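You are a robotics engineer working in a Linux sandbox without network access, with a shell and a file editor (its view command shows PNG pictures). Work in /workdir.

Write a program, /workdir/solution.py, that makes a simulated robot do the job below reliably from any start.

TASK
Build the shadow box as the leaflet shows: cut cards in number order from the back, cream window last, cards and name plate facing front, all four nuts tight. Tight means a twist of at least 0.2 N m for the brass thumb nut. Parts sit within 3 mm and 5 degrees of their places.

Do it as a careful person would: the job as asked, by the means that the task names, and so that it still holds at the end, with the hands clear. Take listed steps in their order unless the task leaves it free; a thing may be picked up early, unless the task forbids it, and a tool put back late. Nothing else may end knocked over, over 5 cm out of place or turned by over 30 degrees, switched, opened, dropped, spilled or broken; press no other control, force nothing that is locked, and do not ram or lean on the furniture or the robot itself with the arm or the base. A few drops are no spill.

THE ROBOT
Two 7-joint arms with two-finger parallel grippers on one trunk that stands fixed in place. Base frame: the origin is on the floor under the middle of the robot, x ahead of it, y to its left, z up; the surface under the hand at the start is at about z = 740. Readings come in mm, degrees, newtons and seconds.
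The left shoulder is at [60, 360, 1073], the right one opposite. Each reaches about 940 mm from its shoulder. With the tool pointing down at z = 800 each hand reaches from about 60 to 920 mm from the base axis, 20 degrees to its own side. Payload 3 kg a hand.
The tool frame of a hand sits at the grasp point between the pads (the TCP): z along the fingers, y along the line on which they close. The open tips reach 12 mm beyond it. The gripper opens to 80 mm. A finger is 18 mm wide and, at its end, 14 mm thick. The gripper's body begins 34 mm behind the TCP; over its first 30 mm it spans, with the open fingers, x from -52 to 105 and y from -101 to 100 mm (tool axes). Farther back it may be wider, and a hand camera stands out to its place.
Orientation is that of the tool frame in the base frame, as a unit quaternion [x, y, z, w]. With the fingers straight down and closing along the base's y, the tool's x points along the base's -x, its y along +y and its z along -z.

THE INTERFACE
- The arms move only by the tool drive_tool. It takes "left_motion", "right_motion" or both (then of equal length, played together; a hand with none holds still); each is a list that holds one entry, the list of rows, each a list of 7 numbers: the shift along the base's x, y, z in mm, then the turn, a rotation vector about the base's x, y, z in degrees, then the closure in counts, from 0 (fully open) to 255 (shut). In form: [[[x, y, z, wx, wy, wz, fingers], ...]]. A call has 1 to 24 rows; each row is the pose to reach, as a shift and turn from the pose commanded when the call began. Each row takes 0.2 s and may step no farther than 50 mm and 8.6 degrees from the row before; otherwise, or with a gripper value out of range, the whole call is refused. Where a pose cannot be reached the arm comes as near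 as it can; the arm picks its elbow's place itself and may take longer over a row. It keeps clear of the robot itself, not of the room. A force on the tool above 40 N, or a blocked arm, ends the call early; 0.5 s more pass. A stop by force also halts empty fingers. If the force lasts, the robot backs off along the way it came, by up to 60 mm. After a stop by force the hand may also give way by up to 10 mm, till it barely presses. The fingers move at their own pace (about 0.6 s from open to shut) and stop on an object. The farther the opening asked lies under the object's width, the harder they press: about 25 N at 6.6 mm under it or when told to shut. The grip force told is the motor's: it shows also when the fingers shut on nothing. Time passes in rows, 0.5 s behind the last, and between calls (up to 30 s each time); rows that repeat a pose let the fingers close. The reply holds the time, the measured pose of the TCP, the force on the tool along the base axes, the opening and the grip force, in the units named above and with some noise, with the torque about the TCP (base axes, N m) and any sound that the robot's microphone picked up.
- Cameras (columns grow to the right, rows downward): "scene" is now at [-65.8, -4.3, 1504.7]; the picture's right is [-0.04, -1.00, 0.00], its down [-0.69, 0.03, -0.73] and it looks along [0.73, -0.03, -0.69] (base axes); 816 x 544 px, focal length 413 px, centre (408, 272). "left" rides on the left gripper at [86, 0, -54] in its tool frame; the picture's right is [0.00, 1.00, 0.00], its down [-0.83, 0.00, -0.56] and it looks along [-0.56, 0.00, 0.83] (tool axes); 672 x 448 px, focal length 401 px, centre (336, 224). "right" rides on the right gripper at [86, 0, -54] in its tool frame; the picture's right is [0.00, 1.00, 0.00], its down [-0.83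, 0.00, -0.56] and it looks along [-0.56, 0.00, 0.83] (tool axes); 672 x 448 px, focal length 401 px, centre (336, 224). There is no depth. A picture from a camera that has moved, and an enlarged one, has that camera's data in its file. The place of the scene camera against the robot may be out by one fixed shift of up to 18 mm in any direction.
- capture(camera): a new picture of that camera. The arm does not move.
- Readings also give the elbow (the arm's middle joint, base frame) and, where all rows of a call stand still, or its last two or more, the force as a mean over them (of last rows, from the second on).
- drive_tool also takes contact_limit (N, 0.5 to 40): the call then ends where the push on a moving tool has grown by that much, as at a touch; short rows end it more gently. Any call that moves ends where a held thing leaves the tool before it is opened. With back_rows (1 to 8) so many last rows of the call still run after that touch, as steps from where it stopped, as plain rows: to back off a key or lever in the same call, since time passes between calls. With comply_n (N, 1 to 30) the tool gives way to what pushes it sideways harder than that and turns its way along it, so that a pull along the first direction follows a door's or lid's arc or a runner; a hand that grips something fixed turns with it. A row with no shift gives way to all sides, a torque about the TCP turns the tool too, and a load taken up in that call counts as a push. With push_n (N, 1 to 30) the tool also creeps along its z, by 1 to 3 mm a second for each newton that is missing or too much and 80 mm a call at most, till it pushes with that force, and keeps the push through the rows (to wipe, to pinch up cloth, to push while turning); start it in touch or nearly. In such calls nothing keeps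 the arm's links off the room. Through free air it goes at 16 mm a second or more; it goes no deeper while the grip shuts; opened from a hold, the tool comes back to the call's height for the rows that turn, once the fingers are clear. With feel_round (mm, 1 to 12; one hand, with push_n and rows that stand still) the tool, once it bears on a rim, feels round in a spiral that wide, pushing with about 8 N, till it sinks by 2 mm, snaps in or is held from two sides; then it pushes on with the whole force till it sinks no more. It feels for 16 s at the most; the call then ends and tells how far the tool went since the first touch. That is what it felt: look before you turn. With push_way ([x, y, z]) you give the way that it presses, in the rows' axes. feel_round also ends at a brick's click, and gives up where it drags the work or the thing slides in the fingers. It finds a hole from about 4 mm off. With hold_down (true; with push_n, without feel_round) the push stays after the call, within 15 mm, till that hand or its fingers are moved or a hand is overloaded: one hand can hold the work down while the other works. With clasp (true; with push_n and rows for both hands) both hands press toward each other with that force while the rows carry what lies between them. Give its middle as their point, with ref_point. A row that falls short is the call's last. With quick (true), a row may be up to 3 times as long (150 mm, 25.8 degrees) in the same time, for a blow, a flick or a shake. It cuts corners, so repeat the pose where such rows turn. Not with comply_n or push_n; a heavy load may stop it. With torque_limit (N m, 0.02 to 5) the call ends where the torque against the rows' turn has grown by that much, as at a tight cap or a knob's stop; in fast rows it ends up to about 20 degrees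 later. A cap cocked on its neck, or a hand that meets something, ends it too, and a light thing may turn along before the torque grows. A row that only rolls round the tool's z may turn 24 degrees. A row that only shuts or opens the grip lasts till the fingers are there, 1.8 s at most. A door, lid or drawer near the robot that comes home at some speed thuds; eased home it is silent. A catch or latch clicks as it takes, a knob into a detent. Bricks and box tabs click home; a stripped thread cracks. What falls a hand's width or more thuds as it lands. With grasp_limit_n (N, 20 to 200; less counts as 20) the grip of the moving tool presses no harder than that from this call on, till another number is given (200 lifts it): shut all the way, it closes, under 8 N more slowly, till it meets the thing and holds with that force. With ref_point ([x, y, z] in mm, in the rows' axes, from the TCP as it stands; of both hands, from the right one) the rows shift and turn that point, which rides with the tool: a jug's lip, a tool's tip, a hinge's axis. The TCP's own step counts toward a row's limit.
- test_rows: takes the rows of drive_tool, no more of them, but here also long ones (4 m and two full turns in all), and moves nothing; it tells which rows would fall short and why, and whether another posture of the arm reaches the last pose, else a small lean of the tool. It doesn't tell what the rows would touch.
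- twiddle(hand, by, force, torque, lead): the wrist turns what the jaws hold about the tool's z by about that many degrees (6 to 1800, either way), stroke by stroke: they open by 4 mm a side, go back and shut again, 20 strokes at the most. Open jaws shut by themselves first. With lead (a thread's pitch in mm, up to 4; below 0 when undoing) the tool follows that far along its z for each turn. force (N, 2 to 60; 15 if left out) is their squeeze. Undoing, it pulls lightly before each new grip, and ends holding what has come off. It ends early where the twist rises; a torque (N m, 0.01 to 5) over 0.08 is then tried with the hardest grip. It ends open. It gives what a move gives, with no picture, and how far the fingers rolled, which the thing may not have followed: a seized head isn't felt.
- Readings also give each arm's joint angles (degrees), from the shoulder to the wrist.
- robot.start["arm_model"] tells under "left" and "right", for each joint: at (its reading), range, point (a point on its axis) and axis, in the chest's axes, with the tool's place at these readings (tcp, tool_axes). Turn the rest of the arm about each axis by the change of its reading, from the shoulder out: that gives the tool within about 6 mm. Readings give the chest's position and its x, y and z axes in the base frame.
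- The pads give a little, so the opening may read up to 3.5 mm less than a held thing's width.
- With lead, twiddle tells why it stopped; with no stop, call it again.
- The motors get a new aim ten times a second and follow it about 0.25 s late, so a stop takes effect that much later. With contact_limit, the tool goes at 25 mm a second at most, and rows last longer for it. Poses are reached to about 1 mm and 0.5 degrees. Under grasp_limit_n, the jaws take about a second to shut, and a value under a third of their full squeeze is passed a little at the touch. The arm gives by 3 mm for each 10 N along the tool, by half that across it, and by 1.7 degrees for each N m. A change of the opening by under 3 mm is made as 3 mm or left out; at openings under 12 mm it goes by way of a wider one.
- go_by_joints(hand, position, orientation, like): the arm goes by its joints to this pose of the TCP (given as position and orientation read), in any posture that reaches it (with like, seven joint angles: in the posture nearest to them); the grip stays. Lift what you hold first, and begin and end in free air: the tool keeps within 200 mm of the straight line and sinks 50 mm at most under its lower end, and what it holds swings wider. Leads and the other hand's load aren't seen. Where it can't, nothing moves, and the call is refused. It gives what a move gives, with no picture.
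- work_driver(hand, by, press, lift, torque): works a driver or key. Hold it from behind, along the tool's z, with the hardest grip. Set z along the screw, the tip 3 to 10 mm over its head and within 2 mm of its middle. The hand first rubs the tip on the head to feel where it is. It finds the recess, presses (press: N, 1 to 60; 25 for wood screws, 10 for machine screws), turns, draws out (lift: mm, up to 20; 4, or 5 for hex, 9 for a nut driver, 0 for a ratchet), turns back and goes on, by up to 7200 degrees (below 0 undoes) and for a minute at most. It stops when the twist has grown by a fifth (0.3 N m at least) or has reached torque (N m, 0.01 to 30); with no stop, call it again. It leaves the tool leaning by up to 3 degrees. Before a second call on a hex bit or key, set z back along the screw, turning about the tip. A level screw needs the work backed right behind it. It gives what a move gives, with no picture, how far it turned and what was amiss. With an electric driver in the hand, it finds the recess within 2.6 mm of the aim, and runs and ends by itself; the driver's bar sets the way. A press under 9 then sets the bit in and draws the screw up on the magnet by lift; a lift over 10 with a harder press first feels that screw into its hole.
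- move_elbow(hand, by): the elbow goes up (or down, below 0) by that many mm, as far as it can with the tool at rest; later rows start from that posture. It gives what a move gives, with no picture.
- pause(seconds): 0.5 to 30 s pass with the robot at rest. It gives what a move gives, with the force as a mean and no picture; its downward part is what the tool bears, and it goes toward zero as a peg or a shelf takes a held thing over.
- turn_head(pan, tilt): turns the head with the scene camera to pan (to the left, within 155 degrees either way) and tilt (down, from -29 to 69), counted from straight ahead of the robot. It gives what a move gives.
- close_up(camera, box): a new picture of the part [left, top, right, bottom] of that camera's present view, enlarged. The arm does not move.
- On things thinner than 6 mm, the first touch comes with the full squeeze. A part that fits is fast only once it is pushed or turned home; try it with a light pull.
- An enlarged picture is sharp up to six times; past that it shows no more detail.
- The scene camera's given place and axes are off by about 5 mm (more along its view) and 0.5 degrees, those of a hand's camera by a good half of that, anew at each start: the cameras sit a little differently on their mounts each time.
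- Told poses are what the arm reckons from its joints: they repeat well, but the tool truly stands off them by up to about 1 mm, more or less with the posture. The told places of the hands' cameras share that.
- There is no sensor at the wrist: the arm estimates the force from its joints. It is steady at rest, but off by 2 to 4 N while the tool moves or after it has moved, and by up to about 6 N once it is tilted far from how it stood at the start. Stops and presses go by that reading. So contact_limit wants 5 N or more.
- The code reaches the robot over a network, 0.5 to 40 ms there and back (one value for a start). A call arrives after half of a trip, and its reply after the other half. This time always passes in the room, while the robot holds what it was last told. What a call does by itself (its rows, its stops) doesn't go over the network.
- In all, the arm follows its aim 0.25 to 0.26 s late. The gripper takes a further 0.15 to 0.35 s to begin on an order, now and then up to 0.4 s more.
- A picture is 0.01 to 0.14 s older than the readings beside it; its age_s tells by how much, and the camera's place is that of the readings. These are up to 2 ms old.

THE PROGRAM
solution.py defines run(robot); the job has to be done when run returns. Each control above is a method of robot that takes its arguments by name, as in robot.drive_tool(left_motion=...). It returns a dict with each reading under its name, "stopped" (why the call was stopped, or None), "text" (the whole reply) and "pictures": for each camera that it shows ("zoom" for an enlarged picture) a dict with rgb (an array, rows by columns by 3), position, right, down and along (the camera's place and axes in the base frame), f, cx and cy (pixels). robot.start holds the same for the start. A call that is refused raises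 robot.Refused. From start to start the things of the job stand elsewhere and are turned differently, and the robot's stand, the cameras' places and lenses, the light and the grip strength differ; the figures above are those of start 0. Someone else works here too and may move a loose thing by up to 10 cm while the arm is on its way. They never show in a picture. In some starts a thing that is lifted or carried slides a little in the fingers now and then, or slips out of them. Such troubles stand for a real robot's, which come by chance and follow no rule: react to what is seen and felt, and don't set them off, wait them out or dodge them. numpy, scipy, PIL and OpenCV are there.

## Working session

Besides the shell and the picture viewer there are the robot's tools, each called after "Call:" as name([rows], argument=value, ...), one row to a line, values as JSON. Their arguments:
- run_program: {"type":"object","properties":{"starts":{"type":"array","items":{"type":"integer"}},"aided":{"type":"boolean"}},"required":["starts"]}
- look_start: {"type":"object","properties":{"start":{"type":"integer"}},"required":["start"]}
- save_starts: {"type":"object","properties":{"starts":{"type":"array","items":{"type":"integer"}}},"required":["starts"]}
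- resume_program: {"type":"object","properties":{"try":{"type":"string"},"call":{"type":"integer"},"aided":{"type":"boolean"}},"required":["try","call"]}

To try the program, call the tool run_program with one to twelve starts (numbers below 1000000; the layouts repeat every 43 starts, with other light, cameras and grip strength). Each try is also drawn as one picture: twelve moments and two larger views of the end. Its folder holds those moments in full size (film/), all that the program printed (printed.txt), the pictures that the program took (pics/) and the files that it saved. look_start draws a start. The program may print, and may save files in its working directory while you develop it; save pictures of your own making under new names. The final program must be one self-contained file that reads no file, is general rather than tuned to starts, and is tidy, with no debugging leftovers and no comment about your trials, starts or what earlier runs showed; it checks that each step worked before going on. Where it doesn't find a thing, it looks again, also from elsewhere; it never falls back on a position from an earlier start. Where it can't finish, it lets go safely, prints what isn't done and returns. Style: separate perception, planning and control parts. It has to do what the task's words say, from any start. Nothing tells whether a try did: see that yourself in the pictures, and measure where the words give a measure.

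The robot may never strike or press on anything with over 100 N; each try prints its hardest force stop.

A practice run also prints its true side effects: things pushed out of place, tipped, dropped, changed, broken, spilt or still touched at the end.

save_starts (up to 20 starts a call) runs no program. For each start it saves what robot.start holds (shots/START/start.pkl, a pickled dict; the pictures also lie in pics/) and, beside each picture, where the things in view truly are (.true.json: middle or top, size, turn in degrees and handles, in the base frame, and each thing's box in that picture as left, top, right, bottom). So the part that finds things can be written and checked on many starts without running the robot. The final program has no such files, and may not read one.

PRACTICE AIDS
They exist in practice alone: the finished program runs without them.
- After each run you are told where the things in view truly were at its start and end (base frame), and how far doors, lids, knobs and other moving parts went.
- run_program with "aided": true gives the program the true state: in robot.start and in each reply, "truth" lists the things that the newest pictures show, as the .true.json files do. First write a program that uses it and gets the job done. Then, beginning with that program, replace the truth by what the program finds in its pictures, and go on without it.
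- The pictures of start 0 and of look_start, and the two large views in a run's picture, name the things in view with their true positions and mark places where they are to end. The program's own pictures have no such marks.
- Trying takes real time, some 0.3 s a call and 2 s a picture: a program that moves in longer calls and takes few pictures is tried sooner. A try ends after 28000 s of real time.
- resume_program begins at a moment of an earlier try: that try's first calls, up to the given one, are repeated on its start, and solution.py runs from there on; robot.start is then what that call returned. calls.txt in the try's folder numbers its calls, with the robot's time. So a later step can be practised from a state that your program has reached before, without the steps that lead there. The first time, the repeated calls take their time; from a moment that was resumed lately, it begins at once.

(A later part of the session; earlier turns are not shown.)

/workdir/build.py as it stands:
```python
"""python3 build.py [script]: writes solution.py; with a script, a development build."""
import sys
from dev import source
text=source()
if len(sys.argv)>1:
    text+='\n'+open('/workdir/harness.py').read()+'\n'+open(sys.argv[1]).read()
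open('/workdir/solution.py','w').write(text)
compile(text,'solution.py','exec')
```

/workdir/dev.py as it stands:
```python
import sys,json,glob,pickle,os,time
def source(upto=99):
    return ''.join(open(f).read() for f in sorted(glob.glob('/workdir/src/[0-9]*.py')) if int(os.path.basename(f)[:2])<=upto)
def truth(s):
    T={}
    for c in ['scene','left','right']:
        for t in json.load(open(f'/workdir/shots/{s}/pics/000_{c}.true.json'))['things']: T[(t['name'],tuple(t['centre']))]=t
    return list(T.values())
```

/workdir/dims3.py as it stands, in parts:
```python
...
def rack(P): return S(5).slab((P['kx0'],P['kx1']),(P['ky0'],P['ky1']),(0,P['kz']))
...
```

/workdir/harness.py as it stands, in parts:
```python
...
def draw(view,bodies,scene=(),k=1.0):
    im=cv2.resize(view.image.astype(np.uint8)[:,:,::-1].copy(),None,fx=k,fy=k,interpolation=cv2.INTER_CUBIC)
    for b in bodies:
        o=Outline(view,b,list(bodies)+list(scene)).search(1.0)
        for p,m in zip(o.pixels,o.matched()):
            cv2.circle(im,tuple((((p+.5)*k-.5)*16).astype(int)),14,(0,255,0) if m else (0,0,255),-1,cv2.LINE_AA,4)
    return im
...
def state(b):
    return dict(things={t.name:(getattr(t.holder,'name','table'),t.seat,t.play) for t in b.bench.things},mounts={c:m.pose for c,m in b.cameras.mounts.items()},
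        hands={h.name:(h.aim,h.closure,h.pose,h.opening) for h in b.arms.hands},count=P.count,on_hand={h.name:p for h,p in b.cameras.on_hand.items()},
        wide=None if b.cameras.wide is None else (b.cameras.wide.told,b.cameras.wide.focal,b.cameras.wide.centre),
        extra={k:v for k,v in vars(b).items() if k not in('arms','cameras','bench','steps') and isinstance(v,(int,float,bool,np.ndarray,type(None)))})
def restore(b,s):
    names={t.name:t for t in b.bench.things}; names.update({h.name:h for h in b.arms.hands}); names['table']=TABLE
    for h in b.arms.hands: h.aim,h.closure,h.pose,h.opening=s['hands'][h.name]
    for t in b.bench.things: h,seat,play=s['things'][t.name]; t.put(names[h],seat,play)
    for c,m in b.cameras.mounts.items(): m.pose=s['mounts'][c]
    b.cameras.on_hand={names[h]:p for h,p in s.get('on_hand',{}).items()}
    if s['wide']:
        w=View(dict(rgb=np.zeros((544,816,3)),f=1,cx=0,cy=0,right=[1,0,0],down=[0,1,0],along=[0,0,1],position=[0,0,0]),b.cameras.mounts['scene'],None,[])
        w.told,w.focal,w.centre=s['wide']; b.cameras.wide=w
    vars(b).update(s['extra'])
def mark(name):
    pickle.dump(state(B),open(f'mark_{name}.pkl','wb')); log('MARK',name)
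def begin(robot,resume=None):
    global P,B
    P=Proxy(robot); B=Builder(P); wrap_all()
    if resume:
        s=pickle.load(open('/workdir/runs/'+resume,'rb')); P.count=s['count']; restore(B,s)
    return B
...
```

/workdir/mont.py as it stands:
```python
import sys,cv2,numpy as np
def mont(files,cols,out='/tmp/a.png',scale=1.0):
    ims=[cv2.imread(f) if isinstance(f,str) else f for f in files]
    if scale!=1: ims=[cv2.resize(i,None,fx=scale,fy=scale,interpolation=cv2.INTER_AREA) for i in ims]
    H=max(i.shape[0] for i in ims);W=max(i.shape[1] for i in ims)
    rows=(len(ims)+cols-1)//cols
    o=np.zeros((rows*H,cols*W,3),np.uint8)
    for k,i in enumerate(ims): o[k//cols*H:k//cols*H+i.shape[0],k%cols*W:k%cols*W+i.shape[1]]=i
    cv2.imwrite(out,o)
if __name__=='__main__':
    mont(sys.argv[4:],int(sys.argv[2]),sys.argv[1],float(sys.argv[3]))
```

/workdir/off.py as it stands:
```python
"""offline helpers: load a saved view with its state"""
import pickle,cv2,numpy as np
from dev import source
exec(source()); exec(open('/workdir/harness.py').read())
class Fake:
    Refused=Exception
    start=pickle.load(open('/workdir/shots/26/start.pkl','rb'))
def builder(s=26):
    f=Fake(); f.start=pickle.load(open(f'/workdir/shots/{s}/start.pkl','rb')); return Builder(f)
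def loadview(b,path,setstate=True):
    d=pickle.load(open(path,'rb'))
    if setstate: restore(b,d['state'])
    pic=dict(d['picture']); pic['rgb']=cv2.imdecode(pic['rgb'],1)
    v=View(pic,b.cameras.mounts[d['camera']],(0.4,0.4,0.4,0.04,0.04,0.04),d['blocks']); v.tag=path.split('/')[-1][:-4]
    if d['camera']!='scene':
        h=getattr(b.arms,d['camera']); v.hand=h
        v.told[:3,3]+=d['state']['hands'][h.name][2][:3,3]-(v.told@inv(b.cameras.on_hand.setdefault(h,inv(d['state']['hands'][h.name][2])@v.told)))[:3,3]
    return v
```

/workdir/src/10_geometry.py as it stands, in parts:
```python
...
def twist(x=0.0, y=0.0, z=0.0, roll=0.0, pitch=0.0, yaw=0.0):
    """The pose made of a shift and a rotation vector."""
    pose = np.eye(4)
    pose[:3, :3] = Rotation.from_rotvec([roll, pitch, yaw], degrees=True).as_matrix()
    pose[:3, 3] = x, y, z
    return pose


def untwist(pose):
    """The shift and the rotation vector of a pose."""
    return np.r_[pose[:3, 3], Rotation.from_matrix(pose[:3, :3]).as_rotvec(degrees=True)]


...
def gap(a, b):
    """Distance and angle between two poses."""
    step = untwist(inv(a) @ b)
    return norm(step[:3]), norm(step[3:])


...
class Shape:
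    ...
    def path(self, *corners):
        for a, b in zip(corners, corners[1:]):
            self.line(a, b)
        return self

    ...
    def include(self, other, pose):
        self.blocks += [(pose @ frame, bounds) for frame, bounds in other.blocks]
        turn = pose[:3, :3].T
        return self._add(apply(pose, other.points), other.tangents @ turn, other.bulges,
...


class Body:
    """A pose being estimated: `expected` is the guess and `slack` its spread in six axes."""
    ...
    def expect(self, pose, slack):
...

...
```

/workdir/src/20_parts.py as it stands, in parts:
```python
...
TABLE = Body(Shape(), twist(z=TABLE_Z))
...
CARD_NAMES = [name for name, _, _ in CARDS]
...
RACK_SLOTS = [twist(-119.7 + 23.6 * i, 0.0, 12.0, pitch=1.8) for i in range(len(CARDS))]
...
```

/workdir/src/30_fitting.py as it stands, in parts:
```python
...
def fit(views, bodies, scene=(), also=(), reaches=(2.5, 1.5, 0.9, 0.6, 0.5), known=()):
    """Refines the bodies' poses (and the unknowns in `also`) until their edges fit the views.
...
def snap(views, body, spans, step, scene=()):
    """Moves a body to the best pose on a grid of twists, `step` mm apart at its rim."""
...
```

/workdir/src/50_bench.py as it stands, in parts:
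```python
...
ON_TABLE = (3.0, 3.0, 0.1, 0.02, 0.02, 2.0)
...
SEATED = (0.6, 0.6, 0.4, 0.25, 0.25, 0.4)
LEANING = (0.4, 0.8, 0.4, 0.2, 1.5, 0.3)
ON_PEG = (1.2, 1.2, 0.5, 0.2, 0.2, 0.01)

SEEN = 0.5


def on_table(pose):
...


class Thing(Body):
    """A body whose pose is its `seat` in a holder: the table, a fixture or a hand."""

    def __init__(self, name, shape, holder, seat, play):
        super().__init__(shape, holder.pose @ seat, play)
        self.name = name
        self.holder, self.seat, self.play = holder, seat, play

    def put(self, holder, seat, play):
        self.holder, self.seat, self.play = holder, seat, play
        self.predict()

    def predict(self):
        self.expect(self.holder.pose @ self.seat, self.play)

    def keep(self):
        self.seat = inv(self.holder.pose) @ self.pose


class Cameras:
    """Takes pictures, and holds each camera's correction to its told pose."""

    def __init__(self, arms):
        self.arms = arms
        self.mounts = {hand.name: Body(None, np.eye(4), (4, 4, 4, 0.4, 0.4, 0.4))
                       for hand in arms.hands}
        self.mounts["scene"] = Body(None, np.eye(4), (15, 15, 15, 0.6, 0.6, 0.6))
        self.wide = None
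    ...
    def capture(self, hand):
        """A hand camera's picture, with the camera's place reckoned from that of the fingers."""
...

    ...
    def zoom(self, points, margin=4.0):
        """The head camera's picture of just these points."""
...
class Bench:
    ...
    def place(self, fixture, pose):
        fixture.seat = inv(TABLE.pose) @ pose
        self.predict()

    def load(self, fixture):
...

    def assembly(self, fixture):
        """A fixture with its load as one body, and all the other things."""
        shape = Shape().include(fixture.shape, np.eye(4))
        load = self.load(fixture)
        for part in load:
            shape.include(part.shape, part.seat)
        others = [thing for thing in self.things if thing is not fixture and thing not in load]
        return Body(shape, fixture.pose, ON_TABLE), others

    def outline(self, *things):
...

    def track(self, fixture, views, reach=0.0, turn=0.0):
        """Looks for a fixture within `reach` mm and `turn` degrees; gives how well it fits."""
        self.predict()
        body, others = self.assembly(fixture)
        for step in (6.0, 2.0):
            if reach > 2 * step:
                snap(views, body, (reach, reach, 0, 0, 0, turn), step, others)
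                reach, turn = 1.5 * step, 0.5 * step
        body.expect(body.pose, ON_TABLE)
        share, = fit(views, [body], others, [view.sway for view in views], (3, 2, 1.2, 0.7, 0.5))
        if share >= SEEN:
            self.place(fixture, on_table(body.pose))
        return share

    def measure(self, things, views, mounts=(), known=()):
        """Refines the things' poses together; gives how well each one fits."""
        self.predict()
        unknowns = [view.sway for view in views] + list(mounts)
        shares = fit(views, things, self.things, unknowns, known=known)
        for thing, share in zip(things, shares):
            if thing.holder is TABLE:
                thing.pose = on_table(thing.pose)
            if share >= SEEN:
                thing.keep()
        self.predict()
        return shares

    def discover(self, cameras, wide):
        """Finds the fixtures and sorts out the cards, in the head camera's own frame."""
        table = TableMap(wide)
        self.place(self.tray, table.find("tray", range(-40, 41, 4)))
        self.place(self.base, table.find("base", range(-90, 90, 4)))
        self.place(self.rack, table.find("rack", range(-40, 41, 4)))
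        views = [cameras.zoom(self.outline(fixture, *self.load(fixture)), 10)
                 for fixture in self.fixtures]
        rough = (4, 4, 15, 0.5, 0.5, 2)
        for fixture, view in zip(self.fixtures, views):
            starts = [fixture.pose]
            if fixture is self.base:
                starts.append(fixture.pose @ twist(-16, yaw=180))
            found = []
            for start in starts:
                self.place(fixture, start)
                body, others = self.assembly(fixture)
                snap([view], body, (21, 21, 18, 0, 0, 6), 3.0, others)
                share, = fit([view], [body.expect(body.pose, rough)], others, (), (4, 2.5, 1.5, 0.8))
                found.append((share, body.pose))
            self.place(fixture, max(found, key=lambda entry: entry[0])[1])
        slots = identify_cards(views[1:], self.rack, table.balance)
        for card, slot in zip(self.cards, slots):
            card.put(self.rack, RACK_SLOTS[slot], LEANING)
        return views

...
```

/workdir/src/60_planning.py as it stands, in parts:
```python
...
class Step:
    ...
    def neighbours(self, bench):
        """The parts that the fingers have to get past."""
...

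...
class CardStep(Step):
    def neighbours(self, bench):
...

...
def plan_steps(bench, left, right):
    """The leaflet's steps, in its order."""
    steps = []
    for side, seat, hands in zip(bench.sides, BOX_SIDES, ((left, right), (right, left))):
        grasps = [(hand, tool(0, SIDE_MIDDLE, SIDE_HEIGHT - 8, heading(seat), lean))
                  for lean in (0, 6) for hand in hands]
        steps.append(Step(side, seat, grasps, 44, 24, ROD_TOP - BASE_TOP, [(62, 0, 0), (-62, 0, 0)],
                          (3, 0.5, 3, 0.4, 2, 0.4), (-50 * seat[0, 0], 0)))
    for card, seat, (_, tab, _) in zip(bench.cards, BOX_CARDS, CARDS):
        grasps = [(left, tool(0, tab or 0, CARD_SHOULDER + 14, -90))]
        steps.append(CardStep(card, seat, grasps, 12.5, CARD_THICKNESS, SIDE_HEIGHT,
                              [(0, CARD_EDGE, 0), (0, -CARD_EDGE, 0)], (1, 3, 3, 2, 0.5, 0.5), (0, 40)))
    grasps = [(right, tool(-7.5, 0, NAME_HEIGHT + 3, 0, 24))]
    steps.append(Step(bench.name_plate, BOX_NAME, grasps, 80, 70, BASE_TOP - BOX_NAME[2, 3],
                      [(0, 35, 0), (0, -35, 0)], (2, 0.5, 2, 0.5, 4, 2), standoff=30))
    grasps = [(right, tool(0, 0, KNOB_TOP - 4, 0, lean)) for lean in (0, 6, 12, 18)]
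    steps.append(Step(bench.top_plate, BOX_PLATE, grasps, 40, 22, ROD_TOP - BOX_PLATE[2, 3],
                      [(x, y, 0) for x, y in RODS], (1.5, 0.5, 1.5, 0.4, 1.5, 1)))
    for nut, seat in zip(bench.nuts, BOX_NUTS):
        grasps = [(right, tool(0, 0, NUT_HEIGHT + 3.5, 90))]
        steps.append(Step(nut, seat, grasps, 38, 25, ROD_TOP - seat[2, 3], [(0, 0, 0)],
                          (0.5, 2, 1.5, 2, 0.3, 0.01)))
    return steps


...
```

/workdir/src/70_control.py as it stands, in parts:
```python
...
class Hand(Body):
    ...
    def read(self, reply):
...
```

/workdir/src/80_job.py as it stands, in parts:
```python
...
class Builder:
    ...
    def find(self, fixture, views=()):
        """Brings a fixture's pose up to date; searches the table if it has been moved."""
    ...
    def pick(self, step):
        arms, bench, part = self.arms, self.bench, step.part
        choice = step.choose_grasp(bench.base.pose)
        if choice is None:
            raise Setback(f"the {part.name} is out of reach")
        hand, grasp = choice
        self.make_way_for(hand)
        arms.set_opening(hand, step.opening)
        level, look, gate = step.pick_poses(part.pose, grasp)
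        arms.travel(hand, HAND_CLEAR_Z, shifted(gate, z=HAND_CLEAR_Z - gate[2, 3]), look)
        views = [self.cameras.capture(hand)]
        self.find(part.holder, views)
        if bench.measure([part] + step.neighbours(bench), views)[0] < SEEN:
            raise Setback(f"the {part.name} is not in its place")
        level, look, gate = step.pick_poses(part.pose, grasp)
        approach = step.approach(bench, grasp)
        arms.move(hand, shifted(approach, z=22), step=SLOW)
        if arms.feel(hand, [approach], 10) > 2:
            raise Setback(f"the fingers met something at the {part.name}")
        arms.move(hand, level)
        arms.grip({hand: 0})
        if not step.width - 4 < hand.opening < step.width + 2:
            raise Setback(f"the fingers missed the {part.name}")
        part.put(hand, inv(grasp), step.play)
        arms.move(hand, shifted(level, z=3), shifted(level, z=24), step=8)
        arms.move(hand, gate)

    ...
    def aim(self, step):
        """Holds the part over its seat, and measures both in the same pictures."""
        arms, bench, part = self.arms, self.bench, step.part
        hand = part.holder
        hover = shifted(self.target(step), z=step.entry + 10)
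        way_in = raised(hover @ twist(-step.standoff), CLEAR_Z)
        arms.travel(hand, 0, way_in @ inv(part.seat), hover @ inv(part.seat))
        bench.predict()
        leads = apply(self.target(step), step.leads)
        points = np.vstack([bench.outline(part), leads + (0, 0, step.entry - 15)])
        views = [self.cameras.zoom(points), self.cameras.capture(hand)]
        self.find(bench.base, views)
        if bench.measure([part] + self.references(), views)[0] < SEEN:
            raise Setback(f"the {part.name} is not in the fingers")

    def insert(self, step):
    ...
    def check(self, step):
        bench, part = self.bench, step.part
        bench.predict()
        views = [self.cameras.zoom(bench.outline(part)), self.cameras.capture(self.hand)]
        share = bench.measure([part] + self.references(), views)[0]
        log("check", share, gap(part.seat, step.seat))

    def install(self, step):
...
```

Call:
resume_program(try="012_start26", call=176)

```text
start 26: the program crashed; ended at 359 s after 83 calls; force stops 0; side effects: none; picture: runs/014_start26/film.png
truly, at the start (base frame, mm): shadow box base middle [664.0, -204.0, 814.0], turned -171.0 degrees; grooved side middle [665.0, -28.0, 808.0], turned 90.0 degrees; grooved side middle [665.0, -569.0, 814.0], turned -90.0 degrees; blue cut card middle [737.0, 87.0, 807.0], turned -90.0 degrees; yellow cut card middle [572.0, 87.0, 807.0], turned -90.0 degrees; purple cut card middle [667.0, 87.0, 807.0], turned -90.0 degrees; teal cut card middle [785.0, 87.0, 807.0], turned -90.0 degrees; beige cut card middle [620.0, 87.0, 807.0], turned -90.0 degrees; brown cut card middle [714.0, 87.0, 807.0], turned -90.0 degrees; red cut card middle [549.0, 87.0, 807.0],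 turned -90.0 degrees; white cut card middle [643.0, 87.0, 807.0], turned -90.0 degrees; pink cut card middle [761.0, 87.0, 807.0], turned -90.0 degrees; green cut card middle [596.0, 87.0, 808.0], turned -90.0 degrees; cream window card middle [690.0, 87.0, 808.0], turned -90.0 degrees; clear top plate middle [713.0, -438.0, 784.0], turned -90.0 degrees; brass name plate middle [560.0, -438.0, 769.0], turned -90.0 degrees
truly, at the end (base frame, mm): shadow box base middle [506.0, -190.0, 814.0], turned -90.0 degrees; grooved side middle [514.0, -105.0, 818.0], turned 90.0 degrees; grooved side middle [514.0, -274.0, 818.0], turned -90.0 degrees; blue cut card middle [569.0, -191.0, 817.0], turned -90.0 degrees; yellow cut card middle [558.0, -191.0, 817.0], turned -90.0 degrees; purple cut card middle [547.0, -190.0, 817.0], turned -90.0 degrees; teal cut card middle [536.0, -190.0, 817.0], turned -90.0 degrees; beige cut card middle [525.0, -190.0, 817.0], turned -90.0 degrees; brown cut card middle [514.0, -191.0, 817.0], turned -90.0 degrees; red cut card middle [503.0, -189.0, 817.0], turned -90.0 degrees; white cut card middle [640.0, 87.0, 807.0], turned -90.0 degrees; pink cut card middle [761.0, 87.0, 807.0], turned -90.0 degrees; green cut card middle [596.0, 87.0, 808.0], turned -90.0 degrees; cream window card middle [688.0, 87.0, 808.0], turned -90.0 degrees; clear top plate middle [713.0, -438.0, 784.0], turned -90.0 degrees; brass name plate middle [560.0, -438.0, 769.0], turned -90.0 degrees
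    base 0.87 [ 0.19  0.12  0.    0.    0.   -0.  ]
       left side 0.97 [-0.3   0.04 -0.17  0.03  0.03 -0.1 ]
       right side 0.98 [ 0.03 -0.26  0.05 -0.07 -0.01  0.14]
[236 t=328] check 0.9351851851851852 (np.float64(0.8491326303754965), np.float64(0.42809684314110347))
[236 t=328] MARK s7
[238 t=332] track rack () ['0238_left'] 0.57 [664.86  85.99  -0.01] moved [-0.73 -1.47  0.06] 0.1s
[238 t=332] measure ['0238_left'] sway [ 0.08 -0.03  0.11]
       red card 7 0.96 [-0.09  0.14  0.11 -0.11  0.07 -0.01]
[248 t=343] track base () ['0247_scene', '0248_left'] 0.83 [ 513.34 -189.21   -0.12] moved [-0.08  0.37  0.  ] 0.2s
[248 t=343] measure ['0247_scene', '0248_left'] sway [-0.38  0.01 -0.16] [0.14 0.07 0.34]
       red card 7 0.85 [-0.4   1.02  1.16  0.13  0.56  0.05]
       base 0.97 [ 0.05 -0.09  0.    0.    0.   -0.01]
       left side 0.98 [-0.12 -0.04  0.13  0.    0.06 -0.01]
       right side 0.95 [-0.11  0.32 -0.02  0.12 -0.01 -0.03]
[249 t=345] miss [[0.31, 0.56, 0.3], [0.06, 0.54, -0.27]] [-0.2  1.   1.1]
[250 t=347] entry -0.14457754190334526 [-0.7 -0.5  1.1]
[251 t=351] seat 1.0554224580965865 [-0.9 -0.9  5.3]
[256 t=355] measure ['0255_scene', '0256_left'] sway [-0.08 -0.08 -0.05] [ 0.03 -0.18  0.34]
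       red card 7 0.97 [ 0.02  0.16 -0.16 -0.19  0.38  0.15]
       base 0.86 [-0.17 -0.34  0.    0.    0.   -0.02]
       left side 0.98 [ 0.14 -0.14 -0.09 -0.01  0.   -0.01]
       right side 0.96 [ 0.29  0.09 -0.04 -0.08  0.02  0.04]
[256 t=355] check 0.9746192893401016 (np.float64(0.5577470538394721), np.float64(0.4548149690519066))
[256 t=355] MARK s8
[258 t=358] track rack () ['0258_left'] 0.48 [664.86  85.99  -0.01] moved [ 0.  0. -0.] 0.1s
[259 t=358] track rack (9, 3) ['0259_scene'] 0.61 [667.89  85.9    0.42] moved [ 3.02 -0.08  0.43] 0.2s
[259 t=358] measure ['0258_left'] sway [ 0.11  0.   -0.  ]
       white card 8 0.27 [ 0. -0.  0. -0. -0. -0.]
Traceback (most recent call last):
  File "solution.py", line 1414, in run
    b.install(b.steps[i]); mark(f's{i}')
    ~~~~~~~~~^^^^^^^^^^^^
  File "solution.py", line 1315, in install
    self.pick(step)
    ~~~~~~~~~^^^^^^
  File "solution.py", line 1246, in pick
    raise Setback(f"the {part.name} is not in its place")
<run_path>.Setback: the white card 8 is not in its place
```

```bash
cd /workdir && python3 - <<'EOF'
p='src/50_bench.py'; s=open(p).read()
s=s.replace('''        shares = fit(views, things, self.things, unknowns, known=known)
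''','''        shares = fit(views, things, self.things, unknowns, known=known)
        for i, thing in enumerate(things):
            if shares[i] < CLEARLY_SEEN and thing in self.parts:
                shares[i] = self._second_look(thing, views, shares[i])
''')
s=s.replace('''    def discover(self''','''    def _second_look(self, part, views, share):
        """Searches all of a part's play for a pose that fits clearly better."""
        other = Body(part.shape, part.expected)
        scene = [thing for thing in self.things if thing is not part]
        snap(views, other, [3 * play if play >= 1 else 0 for play in part.play], 1.2, scene)
        better, = fit(views, [other.expect(other.pose, part.play)], scene, (), (1.5, 0.9, 0.6, 0.5))
        if better < share + 0.1:
            return share
        part.pose = other.pose
        return better

    def discover(self''')
s=s.replace("SEEN = 0.5\n","SEEN, CLEARLY_SEEN = 0.5, 0.8\n").replace("LEANING = (0.4, 0.8, 0.4, 0.2, 1.5, 0.3)","LEANING = (0.4, 0.8, 0.4, 0.2, 1.7, 0.3)")
open(p,'w').write(s)
p='src/80_job.py'; s=open(p).read()
s=s.replace('''        views = [self.cameras.capture(hand)]
        self.find(part.holder, views)
        if bench.measure([part] + step.neighbours(bench), views)[0] < SEEN:
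''','''        things = [part, part.holder] + step.neighbours(bench)
        if bench.measure(things, [self.cameras.capture(hand)])[0] < SEEN:
''')
open(p,'w').write(s)
p='src/60_planning.py'; s=open(p).read()
s=s.replace("(1, 3, 3, 2, 0.5, 0.5)","(0.6, 3, 3, 2, 0.5, 0.5)")
open(p,'w').write(s)
EOF
python3 - <<'EOF'
from off import *
import time
b=builder(); v=loadview(b,'runs/014_start26/v/0258_left.pkl'); B=b.bench
B.place(B.rack,twist(666.9,86.5,740))
t=time.time(); print(B.measure([B.cards[7],B.rack],[v]),time.time()-t,untwist(B.cards[7].seat),untwist(B.rack.pose))
cv2.imwrite('/tmp/a.png',draw(v,[B.cards[7],B.rack],B.things,k=1.5))
EOF
grep -v "side\|base" runs/014_start26/printed.txt | head -70
```

```text
[np.float64(0.5833333333333334), np.float64(0.7890625)] 0.10526752471923828 [-23.47   0.93  12.     0.24  -1.45   0.27] [666.75  86.84 740.     0.     0.    -0.06]
[178 t=252] track rack () ['0178_left'] 0.56 [666.81  88.41  -0.63] moved [-0.3   1.3  -0.39] 0.1s
[178 t=252] measure ['0178_left'] sway [0.19 0.28 0.1 ]
       teal card 4 0.68 [ 0.48  1.02  0.05 -0.1  -0.68  0.5 ]
       pink card 9 0.83 [-0.67  0.11 -0.14 -0.02  0.55 -0.19]
[188 t=264] measure ['0187_scene', '0188_left'] sway [-0.05 -0.3  -0.  ] [-0.02 -0.14  0.25]
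       teal card 4 0.97 [-0.59 -0.72 -0.65  0.04  0.51  0.01]
[189 t=265] miss [[0.27, 0.65, -0.61], [-0.06, 0.66, -0.54]] [ 1.  -2.6  0.6]
[190 t=267] entry -0.03149589281349563 [0.5 0.7 0.3]
[191 t=272] seat 0.16850410718643616 [-0.5 -0.5  2.3]
[196 t=275] measure ['0195_scene', '0196_left'] sway [ 0.01  0.02 -0.2 ] [ 0.22 -0.08  0.62]
       teal card 4 0.99 [ 0.6  -0.11 -0.6   0.09  0.1   0.16]
[196 t=275] check 0.9913793103448276 (np.float64(1.0507291229322127), np.float64(0.22513344886900813))
[196 t=275] MARK s5
[198 t=278] track rack () ['0198_left'] 0.52 [666.54  87.82  -0.51] moved [-0.27 -0.59  0.13] 0.1s
[198 t=278] measure ['0198_left'] sway [1.06 0.11 0.01]
       beige card 5 0.89 [-0.88 -0.53  0.1  -0.    1.18  0.36]
       white card 8 0.66 [ 0.3   0.1  -0.03  0.03 -0.04  0.42]
       green card 10 0.82 [-0.48  0.87 -0.17  0.06  1.26  0.28]
[208 t=290] measure ['0207_scene', '0208_left'] sway [-0.46 -0.58 -0.58] [-0.04 -0.08  0.62]
       beige card 5 0.95 [-1.02 -0.06 -0.07 -0.04  0.83 -0.03]
[209 t=291] miss [[0.03, -0.21, 0.19], [-0.18, -0.21, 0.27]] [ 0.8 -1.  -0.8]
[210 t=294] entry 0.1469031013274389 [-0.5 -1.8  1.7]
[211 t=298] seat 0.24690310132734794 [-0.8  0.8  3.9]
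[216 t=301] measure ['0215_scene', '0216_left'] sway [-0.13 -0.04 -0.1 ] [ 0.04 -0.13  0.29]
       beige card 5 0.96 [ 0.5  -0.33 -0.55 -0.01 -0.    0.22]
[216 t=301] check 0.9572649572649573 (np.float64(0.9531420074462582), np.float64(0.24061022600533635))
[216 t=301] MARK s6
[218 t=305] track rack () ['0218_left'] 0.68 [665.59  87.45  -0.07] moved [-0.94 -0.38  0.43] 0.1s
[218 t=305] measure ['0218_left'] sway [-0.07 -0.4   0.19]
       brown card 6 0.98 [-0.21 -0.44  0.3  -0.02  0.04  0.08]
       cream window 0.59 [ 0.26 -0.46  0.07  0.04 -0.47  0.03]
[228 t=317] measure ['0227_scene', '0228_left'] sway [-0.3  -0.06 -0.66] [0.19 0.01 0.4 ]
       brown card 6 0.92 [-0.09 -0.56  0.26 -0.2   0.18 -0.28]
[229 t=319] miss [[-0.12, -0.56, -0.31], [-1.0, -0.56, -0.22]] [-0.2 -1.   1.7]
[230 t=321] entry 0.07511856083090152 [-1.4  0.5  1.7]
[231 t=325] seat 0.4751185608308788 [-0.2 -1.1  3.3]
[236 t=328] measure ['0235_scene', '0236_left'] sway [-0.11  0.08 -0.21] [ 0.07 -0.06  0.47]
       brown card 6 0.94 [ 0.6  -0.16 -0.69  0.12  0.17  0.37]
[236 t=328] check 0.9351851851851852 (np.float64(0.8491326303754965), np.float64(0.42809684314110347))
[236 t=328] MARK s7
[238 t=332] track rack () ['0238_left'] 0.57 [664.86  85.99  -0.01] moved [-0.73 -1.47  0.06] 0.1s
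[238 t=332] measure ['0238_left'] sway [ 0.08 -0.03  0.11]
       red card 7 0.96 [-0.09  0.14  0.11 -0.11  0.07 -0.01]
[248 t=343] measure ['0247_scene', '0248_left'] sway [-0.38  0.01 -0.16] [0.14 0.07 0.34]
       red card 7 0.85 [-0.4   1.02  1.16  0.13  0.56  0.05]
[249 t=345] miss [[0.31, 0.56, 0.3], [0.06, 0.54, -0.27]] [-0.2  1.   1.1]
[250 t=347] entry -0.14457754190334526 [-0.7 -0.5  1.1]
[251 t=351] seat 1.0554224580965865 [-0.9 -0.9  5.3]
[256 t=355] measure ['0255_scene', '0256_left'] sway [-0.08 -0.08 -0.05] [ 0.03 -0.18  0.34]
       red card 7 0.97 [ 0.02  0.16 -0.16 -0.19  0.38  0.15]
[256 t=355] check 0.9746192893401016 (np.float64(0.5577470538394721), np.float64(0.4548149690519066))
[256 t=355] MARK s8
[258 t=358] track rack () ['0258_left'] 0.48 [664.86  85.99  -0.01] moved [ 0.  0. -0.] 0.1s
[259 t=358] track rack (9, 3) ['0259_scene'] 0.61 [667.89  85.9    0.42] moved [ 3.02 -0.08  0.43] 0.2s
[259 t=358] measure ['0258_left'] sway [ 0.11  0.   -0.  ]
       white card 8 0.27 [ 0. -0.  0. -0. -0. -0.]
Traceback (most recent call last):
  File "solution.py", line 1414, in run
    b.install(b.steps[i]); mark(f's{i}')
    ~~~~~~~~~^^^^^^^^^^^^
  File "solution.py", line 1315, in install
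    self.pick(step)
    ~~~~~~~~~^^^^^^
  File "solution.py", line 1246, in pick
    raise Setback(f"the {part.name} is not in its place")
<run_path>.Setback: the white card 8 is not in its place
```

View /tmp/a.png

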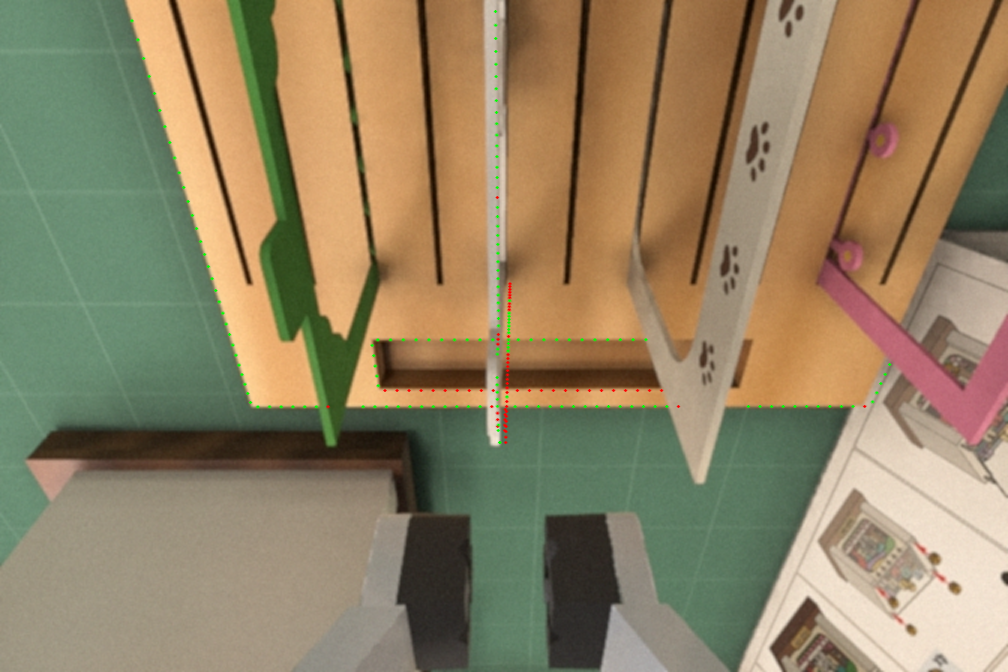

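```bash
cd /workdir && python3 - <<'EOF'
p='src/50_bench.py'; s=open(p).read()
a=s.index("class Thing"); b=s.index("class Cameras")
s=s[:a]+'''class Thing(Body):
    """A body in a holder (the table, a fixture or a hand), within `play` of its `seat` there."""

    def __init__(self, name, shape, holder, seat, play):
        super().__init__(shape, None)
        self.name = name
        self.put(holder, seat, play)

    def put(self, holder, seat, play):
        self.holder, self.seat, self.play = holder, seat, play
        self.relative = seat
        self.predict()

    def predict(self):
        self.expect(self.holder.pose @ self.seat, self.play)
        self.pose = self.holder.pose @ self.relative

    def keep(self):
        """Takes the present pose as the newest measurement."""
        if self.holder is TABLE:
            self.put(TABLE, inv(TABLE.pose) @ on_table(self.pose), self.play)
        self.relative = inv(self.holder.pose) @ self.pose


'''+s[b:]
s=s.replace("        fixture.seat = inv(TABLE.pose) @ pose\n","        fixture.put(TABLE, inv(TABLE.pose) @ pose, ON_TABLE)\n")
s=s.replace("shape.include(part.shape, part.seat)","shape.include(part.shape, part.relative)")
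s=s.replace('''            if thing.holder is TABLE:
                thing.pose = on_table(thing.pose)
            if share >= SEEN:''','''            if share >= SEEN:''')
open(p,'w').write(s)
p='src/80_job.py'; s=open(p).read()
s=s.replace("inv(part.seat)","inv(part.relative)").replace("gap(part.seat, step.seat)","gap(part.relative, step.seat)")
s=s.replace('''        if bench.measure(things, [self.cameras.capture(hand)])[0] < SEEN:''','''        views = [self.cameras.zoom(bench.outline(part), 12), self.cameras.capture(hand)]
        if bench.measure(things, views)[0] < SEEN:''')
open(p,'w').write(s)
p='harness.py'; s=open(p).read()
s=s.replace("t.seat,t.play) for t","t.seat,t.play,t.relative) for t")
s=s.replace("h,seat,play=s['things'][t.name]; t.put(names[h],seat,play)","h,seat,play,*rel=s['things'][t.name]; t.put(names[h],seat,play); t.relative=(rel+[seat])[0]; t.predict()")
open(p,'w').write(s)
EOF
python3 - <<'EOF'
from off import *
import time
b=builder(); B=b.bench
s=pickle.load(open('runs/014_start26/mark_s8.pkl','rb'))
for c in CARD_NAMES[7:]:
    h,seat,play=s['things'][c]; n=min(RACK_SLOTS,key=lambda x:gap(x,seat)[0]); s['things'][c]=(h,n,LEANING,n)
s['things']['rack']=('table',twist(666.9,86.5),ON_TABLE)
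pickle.dump(s,open('runs/014_start26/mark_s8b.pkl','wb'))
v=loadview(b,'runs/014_start26/v/0258_left.pkl'); w=loadview(b,'runs/014_start26/v/0259_scene.pkl'); 
for views in ([v],[w,v]):
    restore(b,s)
    t=time.time(); print(B.measure([B.cards[7],B.rack],views),time.time()-t,untwist(B.cards[7].relative),untwist(B.rack.pose))
from mont import mont
mont([draw(x,[B.cards[7],B.rack],B.things,k=1.2) for x in (v,w)],2)
EOF
cat > d4.py <<'EOF'
def run(robot):
    b=begin(robot,'014_start26/mark_s8b.pkl'); a=b.arms
    for i in range(9,15):
        b.install(b.steps[i]); mark(f's{i}')
EOF
python3 build.py d4.py
```

```text
[np.float64(0.7672955974842768), np.float64(0.7984496124031008)] 0.1067206859588623 [-26.76  -0.42  11.95   0.     0.46   0.29] [666.75  86.9  740.     0.     0.    -0.07]
[np.float64(0.8333333333333334), np.float64(0.8383084577114428)] 0.18524479866027832 [-24.94  -0.04  10.71  -0.38  -0.77  -0.54] [666.88  86.7  740.     0.     0.    -0.05]
```

View /tmp/a.png

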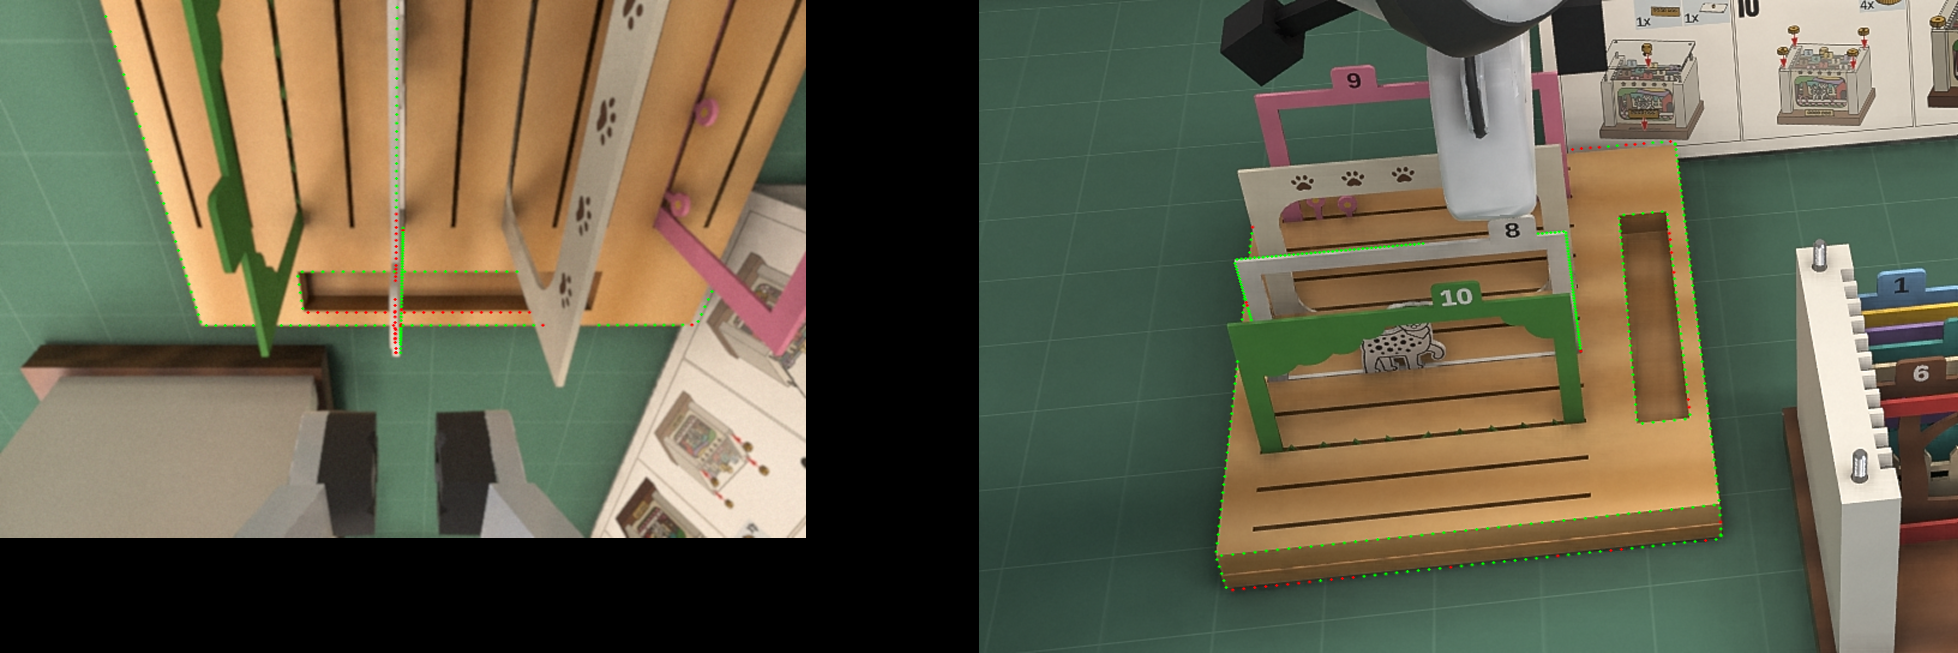

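```bash
cd /workdir && python3 - <<'EOF'
p='src/50_bench.py'; s=open(p).read()
s=s.replace("LEANING = (0.4, 0.8, 0.4, 0.2, 1.7, 0.3)","LEANING = (0.15, 0.6, 0.08, 0.04, 1.7, 0.08)")
s=s.replace("SEEN, CLEARLY_SEEN = 0.5, 0.8","SEEN, CLEARLY_SEEN = 0.5, 0.92").replace("better < share + 0.1","better < share + 0.04").replace("1.2, scene)","1.0, scene)")
open(p,'w').write(s)
EOF
cat > /tmp/t.py <<'EOF'
import sys; sys.path.insert(0,'/workdir')
from off import *
import time
b=builder(); B=b.bench
s=pickle.load(open('runs/014_start26/mark_s8b.pkl','rb'))
for c in CARD_NAMES[7:]:
    h,n,*_=s['things'][c]; s['things'][c]=(h,n,LEANING,n)
pickle.dump(s,open('runs/014_start26/mark_s8b.pkl','wb'))
v=loadview(b,'runs/014_start26/v/0258_left.pkl'); w=loadview(b,'runs/014_start26/v/0259_scene.pkl'); 
for views in ([v],[w,v]):
    restore(b,s)
    t=time.time(); print(B.measure([B.cards[7],B.rack]+B.cards[8:],views),time.time()-t,*[untwist(c.relative) for c in B.cards[7:]],untwist(B.rack.pose))
EOF
python3 /tmp/t.py; python3 build.py d4.py
```

```text
[np.float64(0.7295597484276729), np.float64(0.7984496124031008), np.float64(0.9795918367346939), np.float64(1.0), np.float64(1.0)] 0.17175531387329102 [-25.62  -0.6   12.01   0.    -0.25   0.02] [92.64  0.39 11.99 -0.    1.79  0.07] [-72.49   0.35  12.01  -0.02   1.58   0.05] [21.89 -1.56 12.03 -0.    0.    0.12] [666.97  87.02 740.     0.     0.    -0.06]
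[np.float64(0.7389162561576355), np.float64(0.8242574257425742), np.float64(0.970873786407767), np.float64(0.959409594095941), np.float64(0.986046511627907)] 0.32680177688598633 [-25.87   0.2   11.93  -0.01  -1.01  -0.04] [92.08  0.15 11.96 -0.01  1.32 -0.03] [-72.85   0.15  12.12  -0.02   1.73  -0.02] [20.82 -0.07 12.01 -0.07  0.01 -0.06] [667.4   86.8  740.     0.     0.    -0.04]
```

Call:
resume_program(try="014_start26", call=256)

```text
start 26: the program crashed; ended at 512 s after 122 calls; force stops 0; side effects: shadow top is still touched; picture: runs/015_start26/film.png
truly, at the start (base frame, mm): shadow box base middle [664.0, -204.0, 814.0], turned -171.0 degrees; grooved side middle [665.0, -28.0, 808.0], turned 90.0 degrees; grooved side middle [665.0, -569.0, 814.0], turned -90.0 degrees; blue cut card middle [737.0, 87.0, 807.0], turned -90.0 degrees; yellow cut card middle [572.0, 87.0, 807.0], turned -90.0 degrees; purple cut card middle [667.0, 87.0, 807.0], turned -90.0 degrees; teal cut card middle [785.0, 87.0, 807.0], turned -90.0 degrees; beige cut card middle [620.0, 87.0, 807.0], turned -90.0 degrees; brown cut card middle [714.0, 87.0, 807.0], turned -90.0 degrees; red cut card middle [549.0, 87.0, 807.0], turned -90.0 degrees; white cut card middle [643.0, 87.0, 807.0], turned -90.0 degrees; pink cut card middle [761.0, 87.0, 807.0], turned -90.0 degrees; green cut card middle [596.0, 87.0, 808.0], turned -90.0 degrees; cream window card middle [690.0, 87.0, 808.0], turned -90.0 degrees; clear top plate middle [713.0, -438.0, 784.0], turned -90.0 degrees; brass name plate middle [560.0, -438.0, 769.0], turned -90.0 degrees
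truly, at the end (base frame, mm): shadow box base middle [506.0, -190.0, 814.0], turned -90.0 degrees; grooved side middle [514.0, -105.0, 818.0], turned 90.0 degrees; grooved side middle [514.0, -274.0, 818.0], turned -90.0 degrees; blue cut card middle [569.0, -191.0, 817.0], turned -90.0 degrees; yellow cut card middle [558.0, -191.0, 817.0], turned -90.0 degrees; purple cut card middle [547.0, -190.0, 817.0], turned -90.0 degrees; teal cut card middle [536.0, -190.0, 817.0], turned -90.0 degrees; beige cut card middle [525.0, -190.0, 817.0], turned -90.0 degrees; brown cut card middle [514.0, -191.0, 817.0], turned -90.0 degrees; red cut card middle [503.0, -189.0, 817.0], turned -90.0 degrees; white cut card middle [492.0, -190.0, 817.0], turned -90.0 degrees; pink cut card middle [480.0, -190.0, 817.0], turned -90.0 degrees; green cut card middle [470.0, -189.0, 817.0], turned -90.0 degrees; cream window card middle [459.0, -190.0, 817.0], turned -90.0 degrees; clear top plate middle [514.0, -191.0, 891.0], turned -90.0 degrees; brass name plate middle [430.0, -190.0, 766.0], turned -90.0 degrees
] 0.94 [ 513.46 -189.89   -0.15] moved [ 0.01 -0.14 -0.01] 0.2s
[354 t=485] measure ['0353_scene', '0354_right'] sway [ 0.1   0.08 -0.1 ] [ 0.02 -0.47  0.34]
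       name plate 0.98 [ 0.12  0.02  0.06  0.06 -0.   -0.42]
       base 0.9 [-0.3   0.02  0.    0.    0.    0.01]
       left side 0.99 [ 0.07 -0.05 -0.04 -0.05 -0.09  0.04]
       right side 0.96 [ 0.24 -0.01  0.   -0.    0.01 -0.05]
[355 t=486] miss [[0.64, 0.26, 0.35], [0.82, 0.26, 0.53]] [ 0.7  3.  -0.1]
[356 t=488] entry -0.3428502196853742 [-0.6 -0.1 -1.5]
[357 t=488] seat 0.7571497803146485 [-0.4 -0.2  2.8]
[362 t=492] measure ['0361_scene', '0362_right'] sway [ 0.12  0.08 -0.06] [ 0.08 -0.28  0.07]
       name plate 0.78 [ 0.19 -0.21 -0.61 -0.14  0.1  -0.07]
       base 0.81 [0.05 0.08 0.   0.   0.   0.03]
       left side 0.98 [-0.32  0.14  0.04  0.04  0.08 -0.04]
       right side 1.0 [ 0.24 -0.06  0.08 -0.01 -0.03 -0.06]
[362 t=492] check 0.7788461538461539 (np.float64(0.6739091201512316), np.float64(0.2025751394369857))
[362 t=492] MARK s13
[365 t=497] measure ['0364_scene', '0365_right'] sway [-0.08  0.04 -0.3 ] [-0.23  0.63 -0.38]
       top plate 0.97 [-0.17  0.25  0.34  0.09 -0.   -0.04]
       tray 0.93 [ 0.29  0.12  0.    0.    0.   -0.03]
[375 t=508] track base () ['0374_scene', '0375_right'] 0.94 [ 513.58 -189.93   -0.12] moved [ 0.37 -0.14 -0.02] 0.3s
[375 t=508] measure ['0374_scene', '0375_right'] sway [ 0.05  0.27 -0.1 ] [0.05 0.06 0.3 ]
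       top plate 0.98 [-0.4  -0.08 -0.44 -0.07  0.73 -0.19]
       base 0.96 [-0.07 -0.07  0.    0.    0.    0.01]
       left side 0.99 [-0.03 -0.04 -0.1  -0.01  0.03  0.01]
       right side 0.99 [-0.05  0.03 -0.11 -0.03 -0.09  0.12]
[376 t=510] miss [[0.32, -0.71, 0.14], [0.2, -0.71, 0.29], [0.32, -0.62, -0.19], [0.2, -0.62, -0.05]] [ 0.9  0.  -2. ]
[377 t=511] entry -0.5463841967024337 [ 1.3  0.4 -2.1]
[378 t=512] seat 2.9536158032975663 [-1.7  1.3  6.4]
Traceback (most recent call last):
  File "solution.py", line 1431, in run
    b.install(b.steps[i]); mark(f's{i}')
    ~~~~~~~~~^^^^^^^^^^^^
  File "solution.py", line 1334, in install
    self.insert(step)
    ~~~~~~~~~~~^^^^^^
  File "solution.py", line 1321, in insert
    raise Setback(f"the {part.name} does not go home")
<run_path>.Setback: the top plate does not go home
```

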